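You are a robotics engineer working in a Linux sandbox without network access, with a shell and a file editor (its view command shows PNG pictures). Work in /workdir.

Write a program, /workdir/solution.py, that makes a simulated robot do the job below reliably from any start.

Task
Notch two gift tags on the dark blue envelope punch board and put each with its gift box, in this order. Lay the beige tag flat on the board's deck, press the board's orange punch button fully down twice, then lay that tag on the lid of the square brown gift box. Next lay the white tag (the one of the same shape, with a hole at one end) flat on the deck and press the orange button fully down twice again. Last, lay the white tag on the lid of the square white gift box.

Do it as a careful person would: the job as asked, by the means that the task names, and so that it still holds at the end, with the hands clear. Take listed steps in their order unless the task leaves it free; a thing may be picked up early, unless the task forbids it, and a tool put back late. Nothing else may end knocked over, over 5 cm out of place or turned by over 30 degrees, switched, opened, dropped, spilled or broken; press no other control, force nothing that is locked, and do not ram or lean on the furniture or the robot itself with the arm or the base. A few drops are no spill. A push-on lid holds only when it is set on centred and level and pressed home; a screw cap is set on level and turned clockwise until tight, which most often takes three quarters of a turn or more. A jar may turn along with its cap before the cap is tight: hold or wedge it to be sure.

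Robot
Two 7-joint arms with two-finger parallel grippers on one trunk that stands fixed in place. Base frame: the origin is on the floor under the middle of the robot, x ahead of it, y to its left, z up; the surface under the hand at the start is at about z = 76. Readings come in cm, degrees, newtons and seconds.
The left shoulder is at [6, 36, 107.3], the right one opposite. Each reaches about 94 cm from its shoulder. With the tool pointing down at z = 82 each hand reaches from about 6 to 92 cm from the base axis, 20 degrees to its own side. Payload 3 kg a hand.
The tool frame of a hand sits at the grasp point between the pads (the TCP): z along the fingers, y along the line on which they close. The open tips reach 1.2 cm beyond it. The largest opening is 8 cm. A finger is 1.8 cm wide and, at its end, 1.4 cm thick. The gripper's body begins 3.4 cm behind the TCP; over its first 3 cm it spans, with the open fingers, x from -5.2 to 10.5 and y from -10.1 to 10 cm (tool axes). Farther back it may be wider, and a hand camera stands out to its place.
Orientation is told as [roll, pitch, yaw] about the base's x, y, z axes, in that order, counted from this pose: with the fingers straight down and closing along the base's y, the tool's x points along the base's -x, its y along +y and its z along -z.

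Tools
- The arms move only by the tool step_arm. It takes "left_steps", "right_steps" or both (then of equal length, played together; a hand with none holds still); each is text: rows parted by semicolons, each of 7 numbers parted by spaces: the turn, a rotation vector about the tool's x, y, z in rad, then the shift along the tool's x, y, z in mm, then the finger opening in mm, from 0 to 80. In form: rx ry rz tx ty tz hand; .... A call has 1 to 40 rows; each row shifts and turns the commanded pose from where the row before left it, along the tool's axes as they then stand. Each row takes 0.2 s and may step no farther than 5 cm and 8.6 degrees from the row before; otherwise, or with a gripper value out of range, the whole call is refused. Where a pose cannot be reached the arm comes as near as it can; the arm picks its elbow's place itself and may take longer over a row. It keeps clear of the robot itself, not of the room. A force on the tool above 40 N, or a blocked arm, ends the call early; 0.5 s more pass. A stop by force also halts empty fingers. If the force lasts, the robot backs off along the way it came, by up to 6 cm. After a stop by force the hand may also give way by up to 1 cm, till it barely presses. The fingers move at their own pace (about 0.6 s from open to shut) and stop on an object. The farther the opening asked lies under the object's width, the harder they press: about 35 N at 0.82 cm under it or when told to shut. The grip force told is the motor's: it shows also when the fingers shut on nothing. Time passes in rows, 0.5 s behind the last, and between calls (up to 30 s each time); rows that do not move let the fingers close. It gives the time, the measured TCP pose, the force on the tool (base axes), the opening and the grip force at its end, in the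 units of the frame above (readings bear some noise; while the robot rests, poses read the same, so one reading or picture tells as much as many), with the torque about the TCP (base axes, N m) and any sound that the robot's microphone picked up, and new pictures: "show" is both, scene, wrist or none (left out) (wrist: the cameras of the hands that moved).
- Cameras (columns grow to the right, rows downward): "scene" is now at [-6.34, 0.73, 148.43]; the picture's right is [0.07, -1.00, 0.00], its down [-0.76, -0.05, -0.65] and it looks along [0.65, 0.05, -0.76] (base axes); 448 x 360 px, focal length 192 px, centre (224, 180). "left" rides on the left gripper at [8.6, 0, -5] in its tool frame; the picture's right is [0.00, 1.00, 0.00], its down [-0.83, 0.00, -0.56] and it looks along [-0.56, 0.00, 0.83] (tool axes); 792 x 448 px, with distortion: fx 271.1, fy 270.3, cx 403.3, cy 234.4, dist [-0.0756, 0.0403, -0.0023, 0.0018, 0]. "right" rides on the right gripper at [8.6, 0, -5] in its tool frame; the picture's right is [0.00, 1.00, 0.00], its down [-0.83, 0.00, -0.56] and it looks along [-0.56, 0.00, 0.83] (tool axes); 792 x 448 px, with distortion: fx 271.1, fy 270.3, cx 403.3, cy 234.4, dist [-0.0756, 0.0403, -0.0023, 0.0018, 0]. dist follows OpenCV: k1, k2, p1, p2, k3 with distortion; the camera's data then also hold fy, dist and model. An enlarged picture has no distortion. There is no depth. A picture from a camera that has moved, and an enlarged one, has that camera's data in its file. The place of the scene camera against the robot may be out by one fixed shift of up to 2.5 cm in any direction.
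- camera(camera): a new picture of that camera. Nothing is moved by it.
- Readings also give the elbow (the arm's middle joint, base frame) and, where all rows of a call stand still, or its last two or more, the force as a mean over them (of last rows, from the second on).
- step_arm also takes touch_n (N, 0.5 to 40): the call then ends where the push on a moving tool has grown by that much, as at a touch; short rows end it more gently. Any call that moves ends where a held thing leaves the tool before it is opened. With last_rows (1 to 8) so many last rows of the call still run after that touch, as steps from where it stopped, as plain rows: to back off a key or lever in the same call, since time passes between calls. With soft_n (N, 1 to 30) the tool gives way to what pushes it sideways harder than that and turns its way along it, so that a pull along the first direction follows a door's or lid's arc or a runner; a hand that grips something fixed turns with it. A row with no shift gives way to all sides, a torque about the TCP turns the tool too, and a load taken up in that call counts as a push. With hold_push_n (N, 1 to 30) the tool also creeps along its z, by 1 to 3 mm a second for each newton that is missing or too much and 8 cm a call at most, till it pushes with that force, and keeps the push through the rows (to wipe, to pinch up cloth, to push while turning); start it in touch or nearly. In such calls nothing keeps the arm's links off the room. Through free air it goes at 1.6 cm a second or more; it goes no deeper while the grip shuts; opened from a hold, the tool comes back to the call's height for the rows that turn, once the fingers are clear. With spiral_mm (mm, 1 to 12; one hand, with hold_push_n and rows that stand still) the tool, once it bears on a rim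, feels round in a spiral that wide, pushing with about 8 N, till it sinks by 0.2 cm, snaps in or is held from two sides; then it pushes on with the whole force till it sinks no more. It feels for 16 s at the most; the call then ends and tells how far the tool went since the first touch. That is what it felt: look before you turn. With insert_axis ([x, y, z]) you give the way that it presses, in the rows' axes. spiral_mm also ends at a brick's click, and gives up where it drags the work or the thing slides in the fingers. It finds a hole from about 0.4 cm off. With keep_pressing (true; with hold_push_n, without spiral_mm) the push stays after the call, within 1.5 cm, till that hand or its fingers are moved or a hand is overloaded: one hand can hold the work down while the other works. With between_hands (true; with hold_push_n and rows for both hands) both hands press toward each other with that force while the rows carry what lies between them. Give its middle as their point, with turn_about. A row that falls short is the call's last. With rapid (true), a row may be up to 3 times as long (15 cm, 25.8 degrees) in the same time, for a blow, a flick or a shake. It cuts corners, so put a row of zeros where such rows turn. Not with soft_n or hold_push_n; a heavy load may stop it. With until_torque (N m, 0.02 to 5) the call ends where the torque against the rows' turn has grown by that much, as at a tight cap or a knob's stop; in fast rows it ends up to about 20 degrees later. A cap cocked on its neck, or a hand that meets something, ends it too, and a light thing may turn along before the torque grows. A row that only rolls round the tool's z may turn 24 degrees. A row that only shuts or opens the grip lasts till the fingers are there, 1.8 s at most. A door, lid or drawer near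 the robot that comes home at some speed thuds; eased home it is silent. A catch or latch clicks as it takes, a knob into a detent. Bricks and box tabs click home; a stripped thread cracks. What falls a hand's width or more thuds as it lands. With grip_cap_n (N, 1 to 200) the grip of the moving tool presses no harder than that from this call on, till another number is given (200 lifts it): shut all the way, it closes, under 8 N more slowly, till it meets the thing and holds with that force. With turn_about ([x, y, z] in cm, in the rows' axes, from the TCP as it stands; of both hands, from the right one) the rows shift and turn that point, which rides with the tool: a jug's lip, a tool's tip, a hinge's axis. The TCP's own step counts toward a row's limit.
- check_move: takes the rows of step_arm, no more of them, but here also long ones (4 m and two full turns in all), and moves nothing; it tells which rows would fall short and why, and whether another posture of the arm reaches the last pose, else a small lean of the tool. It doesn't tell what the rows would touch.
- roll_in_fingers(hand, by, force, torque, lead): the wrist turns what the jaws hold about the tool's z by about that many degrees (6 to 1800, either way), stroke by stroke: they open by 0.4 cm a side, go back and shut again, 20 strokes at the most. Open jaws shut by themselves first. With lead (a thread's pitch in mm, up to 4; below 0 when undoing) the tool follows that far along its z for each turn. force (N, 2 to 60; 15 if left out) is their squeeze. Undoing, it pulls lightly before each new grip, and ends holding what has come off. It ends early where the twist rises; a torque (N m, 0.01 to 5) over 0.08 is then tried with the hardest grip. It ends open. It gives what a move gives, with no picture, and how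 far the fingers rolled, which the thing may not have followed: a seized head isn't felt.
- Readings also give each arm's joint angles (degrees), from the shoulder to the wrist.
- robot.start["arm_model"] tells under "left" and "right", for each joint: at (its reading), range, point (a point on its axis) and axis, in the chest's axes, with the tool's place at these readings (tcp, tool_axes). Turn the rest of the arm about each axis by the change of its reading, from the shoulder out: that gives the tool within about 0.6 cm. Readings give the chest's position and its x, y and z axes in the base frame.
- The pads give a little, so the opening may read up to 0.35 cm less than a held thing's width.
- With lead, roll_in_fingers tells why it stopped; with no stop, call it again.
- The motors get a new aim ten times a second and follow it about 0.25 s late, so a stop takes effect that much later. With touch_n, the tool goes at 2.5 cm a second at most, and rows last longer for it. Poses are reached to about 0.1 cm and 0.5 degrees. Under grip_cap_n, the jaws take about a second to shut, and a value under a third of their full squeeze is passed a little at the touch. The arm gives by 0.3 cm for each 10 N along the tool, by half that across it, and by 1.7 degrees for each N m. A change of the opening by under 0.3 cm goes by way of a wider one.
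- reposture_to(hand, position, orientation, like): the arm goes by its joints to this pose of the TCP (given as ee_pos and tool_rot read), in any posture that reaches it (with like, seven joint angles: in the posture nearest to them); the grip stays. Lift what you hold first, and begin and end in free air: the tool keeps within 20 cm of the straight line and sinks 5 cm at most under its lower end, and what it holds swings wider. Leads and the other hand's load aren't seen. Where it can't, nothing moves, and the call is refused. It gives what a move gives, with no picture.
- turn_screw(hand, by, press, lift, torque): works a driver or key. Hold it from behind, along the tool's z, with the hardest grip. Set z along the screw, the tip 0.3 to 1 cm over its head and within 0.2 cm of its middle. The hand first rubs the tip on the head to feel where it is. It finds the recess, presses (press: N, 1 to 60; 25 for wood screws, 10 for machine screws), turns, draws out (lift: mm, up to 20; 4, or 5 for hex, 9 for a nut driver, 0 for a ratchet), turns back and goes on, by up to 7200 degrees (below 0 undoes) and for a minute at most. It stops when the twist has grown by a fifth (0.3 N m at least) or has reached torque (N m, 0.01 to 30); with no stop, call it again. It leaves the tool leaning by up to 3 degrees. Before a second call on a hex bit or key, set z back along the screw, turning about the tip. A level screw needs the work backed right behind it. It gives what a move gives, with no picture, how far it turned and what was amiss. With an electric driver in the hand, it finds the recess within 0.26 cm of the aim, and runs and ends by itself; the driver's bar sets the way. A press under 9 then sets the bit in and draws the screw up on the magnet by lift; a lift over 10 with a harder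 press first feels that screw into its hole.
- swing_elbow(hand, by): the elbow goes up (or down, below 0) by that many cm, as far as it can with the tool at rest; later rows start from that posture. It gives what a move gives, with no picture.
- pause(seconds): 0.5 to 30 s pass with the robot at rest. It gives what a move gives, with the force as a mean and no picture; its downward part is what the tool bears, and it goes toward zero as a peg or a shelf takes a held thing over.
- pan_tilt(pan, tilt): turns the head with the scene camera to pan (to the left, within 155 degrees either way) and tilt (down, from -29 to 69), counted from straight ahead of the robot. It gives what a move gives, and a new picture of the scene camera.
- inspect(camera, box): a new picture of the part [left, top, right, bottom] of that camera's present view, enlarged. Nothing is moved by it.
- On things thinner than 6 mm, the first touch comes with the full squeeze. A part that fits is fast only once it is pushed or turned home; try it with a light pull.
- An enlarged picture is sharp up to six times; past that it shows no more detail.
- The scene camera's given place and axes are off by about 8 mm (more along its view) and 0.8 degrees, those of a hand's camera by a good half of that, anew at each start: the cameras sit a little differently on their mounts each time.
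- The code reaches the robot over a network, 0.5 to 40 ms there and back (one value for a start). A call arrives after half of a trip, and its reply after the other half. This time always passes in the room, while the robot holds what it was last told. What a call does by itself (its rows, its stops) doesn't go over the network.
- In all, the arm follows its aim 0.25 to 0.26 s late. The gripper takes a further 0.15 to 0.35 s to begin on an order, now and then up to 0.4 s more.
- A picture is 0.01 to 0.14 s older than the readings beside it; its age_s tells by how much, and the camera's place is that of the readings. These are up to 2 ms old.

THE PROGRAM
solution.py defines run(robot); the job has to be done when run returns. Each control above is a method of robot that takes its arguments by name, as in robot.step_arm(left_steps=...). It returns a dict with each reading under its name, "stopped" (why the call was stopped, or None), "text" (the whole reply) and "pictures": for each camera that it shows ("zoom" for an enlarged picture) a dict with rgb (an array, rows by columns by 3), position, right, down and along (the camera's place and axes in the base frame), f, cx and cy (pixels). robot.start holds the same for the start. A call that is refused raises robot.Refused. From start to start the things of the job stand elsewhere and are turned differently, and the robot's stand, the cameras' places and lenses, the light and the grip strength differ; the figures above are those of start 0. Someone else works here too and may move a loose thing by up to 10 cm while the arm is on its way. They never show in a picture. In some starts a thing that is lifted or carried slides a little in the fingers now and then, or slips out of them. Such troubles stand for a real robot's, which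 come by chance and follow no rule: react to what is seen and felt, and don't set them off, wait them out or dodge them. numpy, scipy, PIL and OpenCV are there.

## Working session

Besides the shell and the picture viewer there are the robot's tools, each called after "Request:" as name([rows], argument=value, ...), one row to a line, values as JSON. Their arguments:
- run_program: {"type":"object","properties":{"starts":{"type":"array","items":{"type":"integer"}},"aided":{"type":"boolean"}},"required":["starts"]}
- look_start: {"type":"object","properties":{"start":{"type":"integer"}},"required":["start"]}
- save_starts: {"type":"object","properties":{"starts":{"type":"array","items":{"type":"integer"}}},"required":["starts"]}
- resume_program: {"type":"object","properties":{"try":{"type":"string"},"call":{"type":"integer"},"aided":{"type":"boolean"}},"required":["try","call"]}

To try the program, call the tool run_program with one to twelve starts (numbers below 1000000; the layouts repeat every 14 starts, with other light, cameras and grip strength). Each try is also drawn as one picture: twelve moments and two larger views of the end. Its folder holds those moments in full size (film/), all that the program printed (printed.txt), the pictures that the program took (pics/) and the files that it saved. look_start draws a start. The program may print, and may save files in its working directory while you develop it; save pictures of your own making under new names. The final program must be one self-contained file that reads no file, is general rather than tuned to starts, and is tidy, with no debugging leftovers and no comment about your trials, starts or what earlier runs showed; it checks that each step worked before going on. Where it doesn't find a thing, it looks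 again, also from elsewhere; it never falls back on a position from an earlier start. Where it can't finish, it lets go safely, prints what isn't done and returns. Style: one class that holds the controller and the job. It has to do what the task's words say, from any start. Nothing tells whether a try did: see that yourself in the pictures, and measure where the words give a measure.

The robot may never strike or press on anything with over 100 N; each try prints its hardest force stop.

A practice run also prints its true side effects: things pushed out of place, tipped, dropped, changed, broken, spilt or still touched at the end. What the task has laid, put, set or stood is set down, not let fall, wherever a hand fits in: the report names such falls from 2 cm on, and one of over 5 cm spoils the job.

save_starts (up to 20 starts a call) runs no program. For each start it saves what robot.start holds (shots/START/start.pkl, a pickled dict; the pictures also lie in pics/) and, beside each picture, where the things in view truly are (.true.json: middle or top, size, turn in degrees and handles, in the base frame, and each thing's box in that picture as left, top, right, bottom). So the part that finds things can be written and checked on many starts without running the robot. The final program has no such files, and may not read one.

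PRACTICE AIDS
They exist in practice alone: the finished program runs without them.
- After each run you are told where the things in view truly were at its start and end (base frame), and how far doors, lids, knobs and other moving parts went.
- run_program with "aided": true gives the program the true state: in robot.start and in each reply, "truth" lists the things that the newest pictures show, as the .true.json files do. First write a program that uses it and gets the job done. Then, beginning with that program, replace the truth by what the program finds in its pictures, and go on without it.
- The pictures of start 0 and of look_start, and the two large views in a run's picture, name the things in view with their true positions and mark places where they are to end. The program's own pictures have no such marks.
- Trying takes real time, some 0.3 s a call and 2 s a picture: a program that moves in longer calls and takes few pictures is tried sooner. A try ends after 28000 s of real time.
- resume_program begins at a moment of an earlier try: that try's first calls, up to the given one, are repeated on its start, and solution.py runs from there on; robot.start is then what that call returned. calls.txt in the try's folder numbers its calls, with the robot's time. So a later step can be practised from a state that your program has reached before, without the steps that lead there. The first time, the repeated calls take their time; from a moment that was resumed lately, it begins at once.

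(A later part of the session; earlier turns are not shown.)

View /workdir/v/a.png

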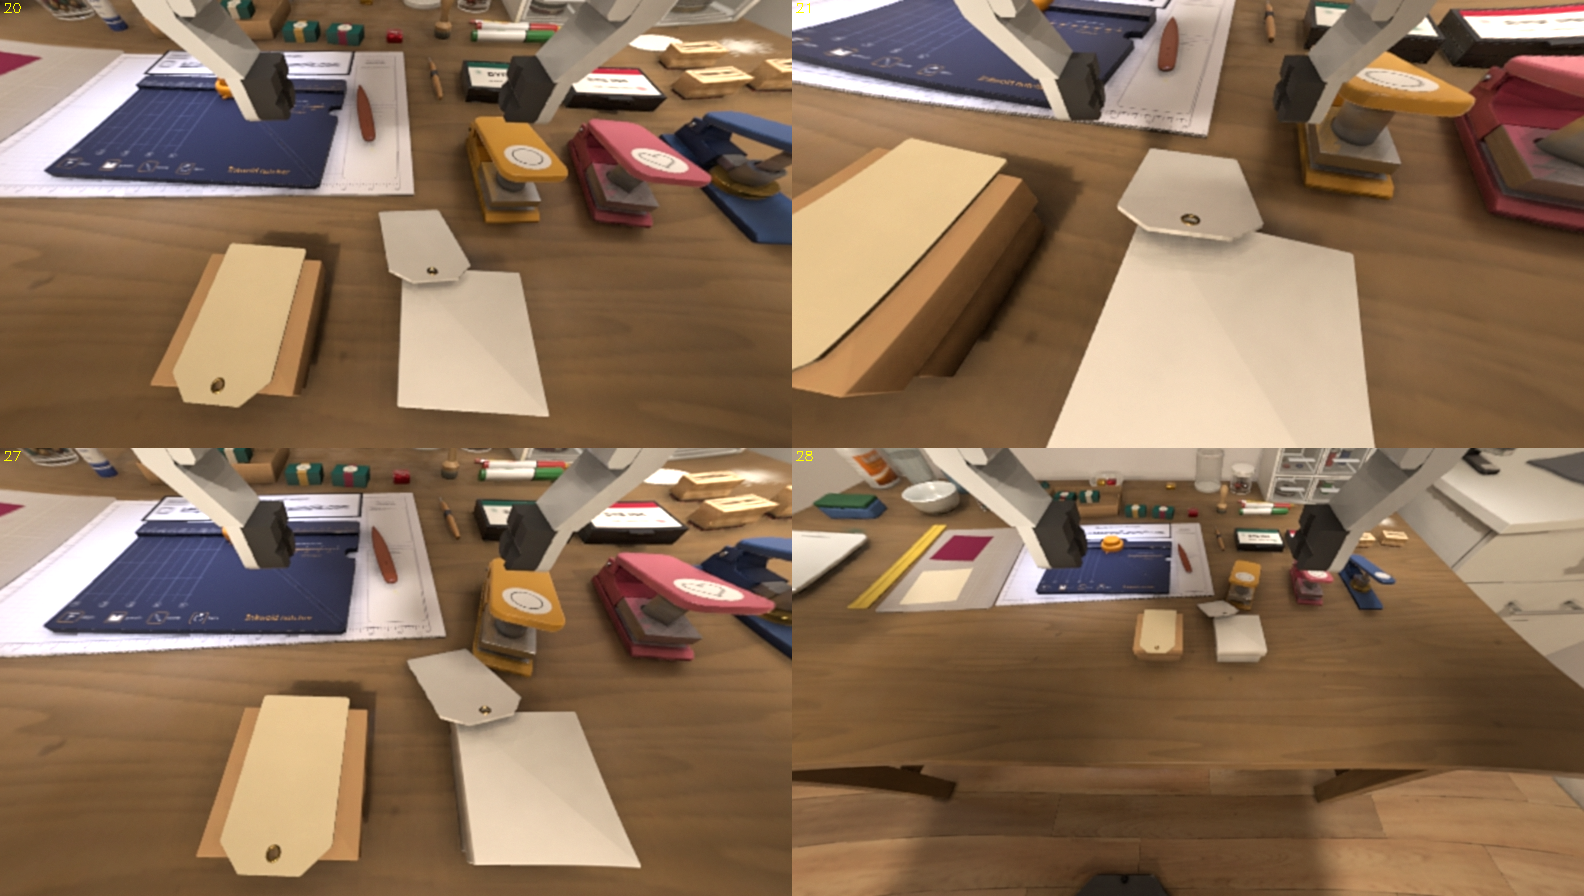

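```bash
cd /workdir && ls && cat mk.sh && wc -l src/* && cat src/head.py src/geom.py src/vision.py
```

```text
__pycache__
a.txt
aided.py
b.txt
base.py
clean.py
data.py
gt.pkl
gt.py
kin.py
mk.sh
mont.py
pics
runs
shots
show.py
solution.py
src
start0
t1.py
t10.py
t2.py
t3.py
t4.py
t5.py
t6.py
t7.py
t8.py
t9.py
tools_dump.py
tr.py
tv.py
v
#!/bin/bash
# mk.sh [extra parts...] : builds solution.py
cd /workdir/src; cat head.py geom.py vision.py things.py arms.py job.py > ../clean.py
cp ../clean.py ../solution.py
for p in "$@"; do cat $p.py >> ../solution.py; done
python3 -m py_compile ../solution.py && wc -l ../clean.py
  141 src/arms.py
   50 src/debug.py
    6 src/debug_run.py
   67 src/geom.py
   83 src/head.py
  346 src/job.py
  118 src/things.py
  172 src/vision.py
  983 total
"""Notch two gift tags on the envelope punch board and lay each on its gift box.

Lengths are in cm, angles in degrees and forces in N, all in the robot's base frame.
Things are found by fitting their outlines to the edges in the hand cameras' pictures;
heights are confirmed by touch. A tag is held by its two long edges.
"""
from types import SimpleNamespace

import cv2
import numpy as np
from scipy.spatial.transform import Rotation

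UP = np.array([0.0, 0.0, 1.0])
FINGERS_DOWN = np.diag([-1.0, 1.0, -1.0])
SIDE = {"left": 1, "right": -1}
OTHER_HAND = {"left": "right", "right": "left"}
TAGS = ("beige tag", "white tag")
BOXES = ("brown box", "white box")
BOARD = "punch board"

# Heights above the floor.
TABLE_TOP = 76.0
DECK_TOP = TABLE_TOP + 1.2
LID_TOP = TABLE_TOP + 3.7
BUTTON_TOP = TABLE_TOP + 3.7

# Outlines run anticlockwise. A tag's x points from its middle to its eyelet; the
# board's origin lies under its button, and its x points away from its deck.
TAG_OUTLINE = ((-4.5, -2.7), (3.2, -2.7), (4.5, -1.4), (4.5, 1.4), (3.2, 2.7), (-4.5, 2.7))
LID_OUTLINE = ((-3.8, -3.8), (3.8, -3.8), (3.8, 3.8), (-3.8, 3.8))
BOARD_OUTLINE = ((-15.1, -13.1), (2.1, -13.1), (2.1, 12.9), (-15.1, 12.9))
TAG_WIDTH = 5.4
TAG_THICKNESS = 0.2
EYELET = np.array([3.65, 0.0, 0.0])
DECK_MIDDLE = np.array([-9.0, 1.0, 0.0])
BUTTON_TRAVEL = 0.8
BUTTON_STOP_FORCE = 17.0

# Rectangles in a thing's own axes: lowest x and y, highest x and y.
TAG_AREA = ((-4.5, -2.7), (4.5, 2.7))
LID_AREA = ((-3.8, -3.8), (3.8, 3.8))
BOARD_AREA = ((-15.2, -13.2), (2.2, 13.0))
DECK_AREA = ((-15.2, -11.0), (-2.3, 13.0))
PUNCH_AREA = ((-2.4, -13.2), (3.3, 13.0))
CLUTTER_AREA = ((-17.8, -80.0), (40.0, 80.0))

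# The gripper, in tool axes; openings are in mm. FINGER_PAD is the dark pad of a fully
# open finger, as (y, z) on the finger's face toward the camera.
OPEN, ROUND_TAG, SHUT = 80, 66, 0
FINGERTIP = 1.23
FINGER_HALF_WIDTH = 0.9
FINGER_PAD = ((3.24, -1.25), (3.92, -1.25), (4.885, -0.38), (4.875, 1.09), (3.79, 1.09))
FINGER_SPAN_AT_TIP = 4.8
FINGER_SPAN_AT_LID = 6.8

# The arms. Places are given for the left hand and mirrored for the right one.
SHOULDER = np.array([6.0, 36.0, 107.3])
ARM_LENGTH, WRIST_OFFSET, HAND_LENGTH = 71.9, 8.8, 20.7
SPARE_REACH = 1.2
CARRY_HEIGHT = LID_TOP + 0.8 + FINGERTIP
TRAVEL_HEIGHT = TABLE_TOP + 12.0
PARKING_PLACE = (38.0, 38.0, 104.0)
VIEWPOINTS = ((40.0, 18.0, 108.0), (52.0, 6.0, 102.0), (34.0, 30.0, 104.0), (60.0, 24.0, 104.0))
TABLE_MIDDLE = np.array([58.0, 0.0, TABLE_TOP])

# How far a fit may move a pose: x, y, z in cm, then about these axes in radians.
FIT_ON_PLANE = (3.0, 3.0, 0.02, 1e-4, 1e-4, 0.5)
FIT_LEVEL = (3.0, 3.0, 1.0, 1e-4, 1e-4, 0.5)
FIT_FREE = (3.0, 3.0, 2.0, 0.3, 0.3, 0.5)
FIT_SHIFT = (1.0, 1.0, 1.0, 0.01, 0.01, 0.01)


class TagJob:
    """The controller of both arms and their cameras, and the job that it does."""

    def __init__(self, robot):
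        self.robot = robot
        self.readings = dict(robot.start)
        self.opening = dict.fromkeys(SIDE, OPEN)
        self.camera_error = {}
        self.known = {}
        self.grasp_offset = 0.0

    # ------------------------------------------------------------------ geometry

    @staticmethod
    def heading(angle):
        return np.array([np.cos(np.radians(angle)), np.sin(np.radians(angle)), 0.0])

    @staticmethod
    def angle_of(vector):
        return np.degrees(np.arctan2(vector[1], vector[0]))

    @staticmethod
    def wrap(angle, middle=0.0, period=360.0):
        return (angle - middle + period / 2) % period - period / 2 + middle

    @staticmethod
    def turned(yaw):
        return Rotation.from_euler("z", yaw, degrees=True).as_matrix()

    @staticmethod
    def pose(pos, rot=np.eye(3)):
        return SimpleNamespace(pos=np.array(pos, float), rot=np.array(rot, float))

    @staticmethod
    def at_height(place, height):
        return np.array([place[0], place[1], height])

    @staticmethod
    def apart(one, other):
        return np.linalg.norm((one - other)[..., :2], axis=-1)

    @staticmethod
    def points_of(thing, points):
        return thing.pos + np.asarray(points) @ thing.rot.T

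    def yaw_of(self, thing):
        return self.angle_of(thing.rot[:, 0])

    @staticmethod
    def tilt_of(thing):
        return np.degrees(np.arccos(min(1.0, abs(thing.rot[2, 2]))))

    def outside(self, thing, area, points):
        """How far points lie outside a rectangle of a thing, seen from above; inside is < 0."""
        local = ((points - thing.pos) @ self.turned(self.yaw_of(thing)))[..., :2]
        return np.maximum(area[0] - local, local - area[1]).max(axis=-1)

    @staticmethod
    def outline(corners, spacing=0.3, closed=True):
        """Points along a polygon's sides, away from its corners, and their outward normals."""
        corners = np.c_[corners, np.zeros(len(corners))]
        sides = list(zip(corners, np.roll(corners, -1, axis=0)))
        points, normals = [], []
        for start, end in sides if closed else sides[:-1]:
            length = np.linalg.norm(end - start)
            along = (end - start) / length
            for at in np.linspace(0.6 * spacing, length - 0.6 * spacing, round(length / spacing)):
                points.append(start + at * along)
                normals.append(np.cross(along, UP))
        return np.array(points), np.array(normals)

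    @staticmethod
    def patch(half_x, half_y, spacing):
        """A grid of points over a rectangle round the origin, rows along y."""
        nx, ny = round(half_x / spacing), round(half_y / spacing)
        x, y = np.meshgrid(np.arange(-nx, nx + 1), np.arange(-ny, ny + 1))
        return np.stack([x, y, 0 * x], axis=-1) * spacing

    # ------------------------------------------------------------------ pictures

    def look(self, hand):
        """A new picture of a hand's camera, with its gradients and what the fingers hide."""
        picture = self.robot.camera(camera=hand)["pictures"][hand]
        colour = np.log(cv2.GaussianBlur(picture["rgb"].astype(np.float32), (0, 0), 1.0) + 10)
        view = SimpleNamespace(
            tool=self.tool(hand), origin=np.array(picture["position"]),
            axes=np.array([picture["right"], picture["down"], picture["along"]]),
            focal=np.array([picture["f"], picture.get("fy", picture["f"])]),
            centre=np.array([picture["cx"], picture["cy"]]),
            lens=picture.get("dist", np.zeros(5)),
            clear=np.pad(np.ones(np.subtract(colour.shape[:2], 6), np.float32), 3))
        view = self.showing(view, colour)
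        if hand not in self.camera_error and self.opening[hand] == OPEN:
            self.calibrate(hand, view)
        view.origin = view.origin + view.tool.rot @ self.camera_error.get(hand, np.zeros(3))
        half = self.width(hand) / 2
        finger = np.array([(0.8 * half - 0.2, -1.5), (0.8 * half - 0.2, 0.5), (half - 0.5, 1.35),
                           (half + 1.7, 1.35), (half + 1.7, -0.3), (half + 3.0, -2.0),
                           (half + 3.0, -3.8), (half - 0.3, -3.8)])
        for side in (1, -1):
            face = np.c_[np.full(len(finger), FINGER_HALF_WIDTH), finger * (side, 1)]
            view = self.without(view, self.points_of(view.tool, face))
        return view

    def calibrate(self, hand, view):
        """Find how far the camera is off its given place, from where it sees the open fingers."""
        points, normals = self.outline(FINGER_PAD, 0.1, closed=False)
        shape = np.r_[points, points * (-1, 1, 1)], np.r_[normals, normals * (-1, 1, 1)]
        face = self.pose(view.tool.pos + FINGER_HALF_WIDTH * view.tool.rot[:, 0],
                         view.tool.rot[:, [1, 2, 0]])
        planes = [self.pose(face.pos + depth * face.rot[:, 2], face.rot)
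                  for depth in np.arange(-1.2, 1.3, 0.3)]
        pads = self.best(self.fit(view, shape, guess, FIT_SHIFT) for plane in planes
                         for guess in self.search(view, shape, plane, 1.6, [0], 0.05, 1))
        if pads and pads.support > 0.55:
            self.camera_error[hand] = view.tool.rot.T @ (face.pos - pads.pos)

    @staticmethod
    def gradients(image):
        return cv2.Sobel(image, cv2.CV_32F, 1, 0) / 8, cv2.Sobel(image, cv2.CV_32F, 0, 1) / 8

    def showing(self, view, colour):
        """The view with another image in it."""
        return SimpleNamespace(**{**vars(view), "colour": colour, "slopes": self.gradients(colour)})

    def without(self, view, corners):
        """The view with a polygon in the room left out of all fits."""
        pixels = self.project(view, corners).round().astype(np.int32)
        clear = cv2.fillPoly(view.clear.copy(), [pixels], 0)
        return SimpleNamespace(**{**vars(view), "clear": clear})

    @staticmethod
    def project(view, points):
        local = (points - view.origin) @ view.axes.T
        depth = np.maximum(local[..., 2], 1e-3)
        x, y = np.clip(local[..., 0] / depth, -3, 3), np.clip(local[..., 1] / depth, -3, 3)
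        k1, k2, p1, p2, k3 = view.lens
        r2 = x * x + y * y
        radial = 1 + r2 * (k1 + r2 * (k2 + r2 * k3))
        bent = np.stack([x * radial + 2 * p1 * x * y + p2 * (r2 + 2 * x * x),
                         y * radial + 2 * p2 * x * y + p1 * (r2 + 2 * y * y)], axis=-1)
        return view.centre + view.focal * bent

    @staticmethod
    def sample(image, pixels):
        grid = np.asarray(pixels, np.float32)
        grid = grid if grid.ndim == 3 else grid.reshape(1, -1, 2)
        values = cv2.remap(image, grid, None, cv2.INTER_LINEAR, borderMode=cv2.BORDER_REPLICATE)
        return values.reshape(pixels.shape[:-1] + image.shape[2:])

    def colours(self, view, thing, points):
        """The log colours at those of these points of a thing that are in view."""
        pixels = self.project(view, self.points_of(thing, np.reshape(points, (-1, 3))))
        return self.sample(view.colour, pixels)[self.sample(view.clear, pixels) > 0.99]

    @staticmethod
    def dark_spots(image, radius):
        """How much darker each pixel is than a whole circle round it."""
        ring = cv2.circle(np.zeros((2 * radius + 1,) * 2, np.uint8), (radius, radius), radius, 1)
        return np.maximum(cv2.erode(image, ring) - cv2.blur(image, (3, 3)), 0)

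    def search(self, view, shape, plane, reach, turns, cell, count, eyelet=False):
        """The poses in a plane, within reach of its origin, where edges best follow a shape."""
        points, normals = shape
        rim = int(np.linalg.norm(points, axis=1).max() / cell) + 2
        half = (round(reach / cell) + rim) * cell
        pixels = self.project(view, self.points_of(plane, self.patch(half, half, cell)))
        flat = cv2.GaussianBlur(self.sample(view.colour, pixels), (0, 0), 0.6)
        clear = cv2.erode(self.sample(view.clear, pixels), np.ones((3, 3)))
        gx, gy = self.gradients(flat)
        xx, yy, xy = (gx * gx).mean(axis=2), (gy * gy).mean(axis=2), (gx * gy).mean(axis=2)
        field = np.dstack([xx - yy, 2 * xy]) * (clear / (xx + yy + 0.02 ** 2))[..., None]
        field = cv2.GaussianBlur(field, (0, 0), 0.7)
        spots = self.dark_spots(flat.mean(axis=2), round(0.7 / cell)) * clear * eyelet
        spots = cv2.dilate(np.minimum(spots, 0.25), np.ones((3, 3)))
        scores = []
        for turn in turns:
            rot = self.turned(turn)
            column, row = ((points @ rot.T)[:, :2] / cell + rim).round().astype(int).T
            nx, ny = (normals @ rot.T)[:, :2].T
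            stencil = np.zeros((2 * rim + 1, 2 * rim + 1, 3), np.float32)
            np.add.at(stencil, (row, column), np.c_[nx * nx - ny * ny, 2 * nx * ny, nx * 0 + 1])
            agree = cv2.matchTemplate(field, stencil[..., :2].copy(), cv2.TM_CCORR)
            seen = cv2.matchTemplate(clear, stencil[..., 2].copy(), cv2.TM_CCORR)
            score = agree / np.maximum(seen, 0.7 * len(points))
            if eyelet:
                column, row = ((rot @ EYELET)[:2] / cell + rim).round().astype(int)
                score += spots[row:row + len(score), column:column + len(score)]
            scores.append(score)
        best, best_turn = np.max(scores, axis=0), np.argmax(scores, axis=0)
        peaks = np.argwhere((best == cv2.dilate(best, np.ones((7, 7)))) & (best > 0.25))
        poses = []
        for row, column in sorted(peaks, key=lambda peak: -best[tuple(peak)])[:count]:
            offset = np.array([column, row, 0]) * cell - np.array([1, 1, 0]) * (half - rim * cell)
            poses.append(self.pose(self.points_of(plane, offset),
                                   plane.rot @ self.turned(turns[best_turn[row, column]])))
        return poses

    def edges_near(self, view, points, tangents, reach):
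        """For each point: the image normal, the offset of the best edge along it, its quality."""
        pixels = self.project(view, points)
        along = self.project(view, points + 0.05 * tangents) - pixels
        normal = along[:, ::-1] * (1, -1) / (np.linalg.norm(along, axis=1)[:, None] + 1e-9)
        offsets = np.linspace(-reach, reach, int(6 * reach) + 1)
        rays = pixels[:, None] + offsets[:, None] * normal[:, None]
        du, dv = (self.sample(slope, rays) for slope in view.slopes)
        nu, nv = normal[:, 0, None, None], normal[:, 1, None, None]
        across = ((du * nu + dv * nv) ** 2).mean(axis=2)
        askew = ((du * nv - dv * nu) ** 2).mean(axis=2)
        quality = np.maximum(across - askew, 0) / (across + askew + 0.015 ** 2)
        across = cv2.GaussianBlur(across, (7, 1), 1.5)
        quality *= across == cv2.dilate(across, np.ones((1, 7)))
        quality[:, [0, -1]] = 0
        best = np.argmax(quality * np.exp(-(offsets / reach) ** 2), axis=1)
        seen = self.sample(view.clear, rays).min(axis=1) > 0.99
        return normal, offsets[best], quality[np.arange(len(best)), best] * seen, seen

    def fit(self, view, shape, start, freedom):
        """Settle a shape on the edges near it; support tells how well they bear it out."""
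        points, normals = shape
        thing = self.pose(start.pos, start.rot)
        scale = view.focal[0] / np.linalg.norm(start.pos - view.origin)
        moved, prior = np.zeros(6), np.diag(np.power(freedom, -2.0))
        for reach in (0.5, 0.4, 0.3, 0.2, 0.1, 0.1):
            arms = points @ thing.rot.T
            at, tangents = thing.pos + arms, np.cross(UP, normals) @ thing.rot.T
            normal, offset, quality, seen = self.edges_near(
                view, at, tangents, max(2.5, reach * scale))
            pixels = self.project(view, at)
            shift = np.stack([((self.project(view, at + 0.01 * axis) - pixels) * normal).sum(1)
                              for axis in np.eye(3)], axis=1) / 0.01
            jacobian = np.c_[shift, np.cross(arms, shift)]
            miss = offset / 3
            for _ in range(4):
                weighted = jacobian.T * (0.3 * quality / (1 + miss ** 2))
                step = np.linalg.solve(weighted @ jacobian + prior,
                                       weighted @ offset - prior @ moved)
                miss = offset - jacobian @ step
            moved += step
            thing.pos += step[:3]
            thing.rot = Rotation.from_rotvec(step[3:]).as_matrix() @ thing.rot
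        tolerance = max(1.2, 0.08 * scale)
        thing.seen = seen.mean()
        thing.support = (quality / (1 + (miss / tolerance) ** 4)).sum() / max(seen.sum(), 1)
        return thing

    @staticmethod
    def best(fits):
        return max(fits, key=lambda thing: thing.support, default=None)
```

```bash
cd /workdir && cat src/things.py src/arms.py
```

```text
    # -------------------------------------------------------- things in pictures

    def contrast(self, view, thing, corners):
        """A thing's log colour, and how it differs from that of the table round it."""
        points, normals = self.outline(corners)
        inner = self.colours(view, thing, [points - gap * normals for gap in (0.5, 1.0)])
        outer = self.colours(view, thing, [points + gap * normals for gap in (1.0, 2.0, 3.0)])
        if not len(inner) or not len(outer):
        return np.median(inner, axis=0), np.median(inner, axis=0) - np.median(outer, axis=0)

    def whiteness(self, view, tag):
        red, _, blue = self.contrast(view, tag, TAG_OUTLINE)[1]
        return 2 * blue - red

    def eyelet_depth(self, view, tag):
        """How much darker the place of a tag's eyelet is than all round it."""
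        circle = np.array([self.heading(angle) for angle in range(0, 360, 30)])
        ring = self.colours(view, tag, EYELET + 0.65 * circle)
        hole = self.colours(view, tag, EYELET + 0.2 * circle)
        if len(ring) < len(circle):
            return 0.0
        return ring.mean(axis=1).min() - hole.mean() if len(hole) else 0.0

    def fit_tag(self, view, guess):
        """The tag nearest to a guess, either way round; tilted only if that fits much better."""
        shape, fits = self.outline(TAG_OUTLINE), []
        for turn in (0, 180):
            start = self.pose(guess.pos, guess.rot @ self.turned(turn))
            tag = self.fit(view, shape, start, FIT_LEVEL)
            if tag.support < 0.9:
                tilted = self.fit(view, shape, self.fit(view, shape, tag, FIT_FREE), FIT_FREE)
                tag = tilted if tilted.support > tag.support + 0.1 else tag
            tag.eyelet = self.eyelet_depth(view, tag)
            tag.score = tag.support * min(1.0, tag.seen / 0.7) + np.clip(tag.eyelet, 0, 0.4)
            fits.append(tag)
        return max(fits, key=lambda tag: tag.score)

    def is_plain(self, view, thing):
        face = self.colours(view, thing, self.patch(2.5, 2.0, 0.5))
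        return len(face) > 20 and (face[:, 0] - face[:, 2]).std() < 0.12

    def is_tag(self, view, tag):
        by_edges = tag.support > 0.88 and tag.seen > 0.95 and tag.eyelet > -0.15
        by_eyelet = tag.score > 0.8 and tag.eyelet > 0.25
        return ((by_edges or by_eyelet) and TABLE_TOP - 1.5 < tag.pos[2] < LID_TOP + 2.0
                and self.is_plain(view, tag))

    def find_tags(self, view, near, reach):
        """The tags within reach of a pose, the likeliest first."""
        shape, cell = self.outline(TAG_OUTLINE), max(0.15, reach / 130)
        guesses = [near]
        for top in (TABLE_TOP, DECK_TOP, LID_TOP):
            plane = self.pose(self.at_height(near.pos, top + TAG_THICKNESS))
            guesses += self.search(view, shape, plane, reach, range(0, 360, 8), cell, 3, True)
        fits = [self.fit_tag(view, guess) for guess in guesses]
        tags = []
        for tag in sorted(fits, key=lambda tag: -tag.score):
            if self.is_tag(view, tag) and all(self.apart(tag.pos, t.pos) > 3.0 for t in tags):
                tags.append(tag)
        return sorted(tags, key=lambda tag: 0.02 * self.apart(tag.pos, near.pos) - tag.score)

    def fit_lids(self, view, near, reach):
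        shape, plane = self.outline(LID_OUTLINE), self.pose(self.at_height(near.pos, LID_TOP))
        guesses = self.search(view, shape, plane, reach, range(0, 90, 5), max(0.15, reach / 130), 12)
        lids = [self.fit(view, shape, guess, FIT_LEVEL) for guess in guesses]
        return [lid for lid in lids if abs(lid.pos[2] - LID_TOP) < 1.6]

    def lid_colour(self, view, lid):
        """The name of the box that has a lid of this colour, if any."""
        colour, against = self.contrast(view, lid, LID_OUTLINE)
        if against[1] < 0.1 or not self.is_plain(view, lid):
            return None
        if against[2] - against[0] > 0.17:
            return "white box"
        return "brown box" if colour[0] - colour[2] > 0.33 else None

    def find_lids(self, name, view, near, reach):
        """The lids of that box's colour within reach of a pose, the likeliest first."""
        lids = [lid for lid in self.fit_lids(view, near, reach)
                if lid.support > 0.77 and lid.seen > 0.8 and self.lid_colour(view, lid) == name]
        return sorted(lids, key=lambda lid: -lid.support)

    def find_lid_under(self, view, tag, near):
        """The lid at about its known pose, seen past a tag that is held over it."""
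        rim = self.points_of(tag, [(-5.1, -3, 0), (5.1, -3, 0), (5.1, 3, 0), (-5.1, 3, 0)])
        lid = self.best(self.fit_lids(self.without(view, rim), near, 1.5))
        return lid if lid and lid.support > 0.62 and lid.seen > 0.3 else None

    def find_boards(self, view, near, reach):
        """The board, as a list of one or none: a dark blue outline round an orange button."""
        grid = self.at_height(near.pos, BUTTON_TOP - 1.2) + self.patch(reach, reach, 0.4)
        pixels = self.project(view, grid)
        colour, clear = self.sample(view.colour, pixels), self.sample(view.clear, pixels)
        redness = colour[..., 0] - colour[..., 2]
        orange, blue = clear * (redness > 1.1), clear * (redness < -0.2)
        likely = cv2.blur(orange, (11, 11)) * cv2.blur(blue, (41, 41))
        if likely.max() < 0.03:
            return []
        button = self.pose(self.at_height(grid.reshape(-1, 3)[likely.argmax()], DECK_TOP))
        red, green, blue_light = np.moveaxis(view.colour - np.median(colour[blue > 0], axis=0), 2, 0)
        navy = np.clip(blue_light - red - 0.4 * np.maximum(green, 0), -0.45, -0.15)
        navy_view, shape = self.showing(view, np.dstack([3 * navy] * 3)), self.outline(BOARD_OUTLINE)
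        board = self.best(
            self.fit(navy_view, shape, guess, FIT_ON_PLANE)
            for guess in self.search(navy_view, shape, button, 2.8, range(-60, 61, 2), 0.2, 4))
        return [board] if board and board.support > 0.35 else []

    def find(self, name, view, near, reach):
        if name == BOARD:
            return self.find_boards(view, near, reach)
        if name in BOXES:
            return self.find_lids(name, view, near, reach)
        other = self.known[TAGS[1 - TAGS.index(name)]]
        return [tag for tag in self.find_tags(view, near, reach)
                if self.apart(tag.pos, other.pos) > 2.5
                or abs(self.wrap(self.yaw_of(tag) - self.yaw_of(other), 0, 180)) > 10]

    # ---------------------------------------------------------------------- arms

    def tool(self, hand):
        turn = Rotation.from_euler("xyz", self.readings[f"{hand}_tool_rot"], degrees=True)
        return self.pose(self.readings[f"{hand}_ee_pos"], turn.as_matrix() @ FINGERS_DOWN)

    def width(self, hand):
        return self.readings[f"{hand}_width"]

    def holds_tag(self, hand):
        return self.opening[hand] == SHUT and abs(self.width(hand) - TAG_WIDTH) < 0.5

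    @staticmethod
    def mirrored(hand, place):
        return np.multiply(place, (1, SIDE[hand], 1))

    def bearing(self, hand, place):
        return self.angle_of(place - self.mirrored(hand, SHOULDER))

    def spare_reach(self, hand, place, fingers=-UP):
        """How much farther the arm could stretch with the tool there, pointing that way."""
        wrist = place - HAND_LENGTH * fingers - self.mirrored(hand, SHOULDER)
        along = wrist @ fingers
        across = np.linalg.norm(np.cross(wrist, fingers), axis=-1)
        return ARM_LENGTH - np.hypot(across - WRIST_OFFSET, along)

    def hand_for(self, *places):
        """The nearest hand among those that reach the places, the first place above all."""
        def effort(hand):
            spare = [self.spare_reach(hand, self.at_height(place, DECK_TOP + FINGERTIP))
                     for place in places]
            return [reach < 0.4 * SPARE_REACH for reach in spare], -sum(spare)
        return min(SIDE, key=effort)

    def easy_yaw(self, hand, place, yaw):
        """Of the two ways round to hold the fingers across a line, the one the wrist prefers."""
        return self.wrap(yaw, self.bearing(hand, place) - 20 * SIDE[hand], 180)

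    def orientation(self, yaw, lean):
        return Rotation.from_rotvec(lean).as_matrix() @ self.turned(yaw) @ FINGERS_DOWN

    def attitude(self, hand):
        """The tool's yaw, counted within the wrist's range, and its lean as a rotation vector."""
        tool = self.tool(hand)
        axis = np.cross(-UP, tool.rot[:, 2])
        lean = axis * np.radians(self.tilt_of(tool)) / max(np.linalg.norm(axis), 1e-9)
        upright = Rotation.from_rotvec(-lean).as_matrix() @ tool.rot @ FINGERS_DOWN
        middle = self.bearing(hand, tool.pos) - 45 * SIDE[hand]
        return self.wrap(self.angle_of(upright[:, 0]), middle), lean

    def play(self, hand, rows, **options):
        """Play rows of turn and shift with the present opening; False if they were stopped."""
        for first in range(0, len(rows), 40):
            text = ";".join(" ".join(f"{value:.5f}" for value in (*row, self.opening[hand]))
                            for row in rows[first:first + 40])
            reply = self.robot.step_arm(**{f"{hand}_steps": text}, **options)
            self.readings.update(reply)
            if reply["stopped"]:
                return False
        return True

    def shift_rows(self, hand, shift, stride):
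        count = max(1, int(np.ceil(np.linalg.norm(shift) / stride)))
        return [[0, 0, 0, *(self.tool(hand).rot.T @ shift * 10 / count)]] * count

    def shift(self, hand, shift, stride, rest=0, **options):
        return self.play(hand, self.shift_rows(hand, shift, stride) + [[0] * 6] * rest, **options)

    def move(self, hand, places, yaw, lean=np.zeros(3), stride=4.0):
        """Go along straight lines through the places, turning evenly to that yaw and lean."""
        path = np.vstack([self.tool(hand).pos, places])
        covered = np.r_[0, np.cumsum(np.linalg.norm(np.diff(path, axis=0), axis=1) + 1e-6)]
        first_yaw, first_lean = self.attitude(hand)
        turn = np.hypot(yaw - first_yaw, np.degrees(np.linalg.norm(lean - first_lean)))
        shares = np.linspace(0, 1, int(np.ceil(max(covered[-1] / stride, turn / 7.5))) + 1)
        poses = [self.pose([np.interp(share * covered[-1], covered, axis) for axis in path.T],
                           self.orientation(first_yaw + share * (yaw - first_yaw),
                                            first_lean + share * (lean - first_lean)))
                 for share in shares]
        return self.play(hand, [[*Rotation.from_matrix(a.rot.T @ b.rot).as_rotvec(),
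                                 *(a.rot.T @ (b.pos - a.pos) * 10)]
                                for a, b in zip(poses, poses[1:])])

    def grip(self, hand, opening):
        self.opening[hand] = opening
        self.play(hand, [[0] * 6])

    def feel_down(self, hand, place, force=3):
        """Lower the tool toward a place where it should touch; True if it touches just there."""
        for _ in range(2):
            start = self.tool(hand).pos
            near = self.at_height(place, min(start[2], place[2] + 0.8))
            rows = (self.shift_rows(hand, near - start, 0.2)
                    + self.shift_rows(hand, place - 0.8 * UP - near, 0.09))
            if self.play(hand, rows, touch_n=force):
                return False
            if self.tool(hand).pos[2] < place[2] + 0.6:
                return True
        return False

    def rise(self, hand, height):
        gain = height - self.tool(hand).pos[2]
        if gain > 0.2:
            self.play(hand, self.shift_rows(hand, min(gain, 1.5) * UP, 0.5)
                      + self.shift_rows(hand, max(gain - 1.5, 0) * UP, 3.0))

    def park(self, hand):
        place = self.mirrored(hand, PARKING_PLACE)
        if np.linalg.norm(self.tool(hand).pos - place) > 3.0:
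            self.rise(hand, TRAVEL_HEIGHT)
            self.opening[hand] = OPEN
            self.move(hand, place, 0.0)

    def travel(self, hand, place, yaw, lean=np.zeros(3), opening=OPEN):
        """Bring an empty hand to a place above the things, with the other hand out of its way."""
        self.park(OTHER_HAND[hand])
        self.rise(hand, TRAVEL_HEIGHT)
        self.opening[hand] = opening
        self.move(hand, place, yaw, lean)

    def poise_fingertip(self, hand, point, yaw):
        """Hold the shut fingers over a point, leaning only as far as the reach requires.

        Returns the tool's place at which the fingertip would touch that point.
        """
        bearing = self.bearing(hand, point)
        axis = np.cross(-UP, self.heading(bearing))
        for angle in range(0, 46):
            lean = np.radians(angle) * axis
            fingers = Rotation.from_rotvec(lean).apply(-UP)
            if self.spare_reach(hand, point + 0.5 * UP, fingers) > SPARE_REACH:
                break
        if angle > 0:
            yaw = bearing - 180 * SIDE[hand] * (angle > 10)
        edge = FINGER_HALF_WIDTH * min(1.0, angle / 4) * np.cross(fingers, axis)
        place = point - FINGERTIP * fingers - edge
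        self.travel(hand, place + 14 * UP - 0.3 * angle * self.heading(bearing), yaw, lean, SHUT)
        above = self.at_height(place, max(CARRY_HEIGHT, place[2] + 2.0))
        self.move(hand, [above + 4 * UP, above], yaw, lean)
        return place
```

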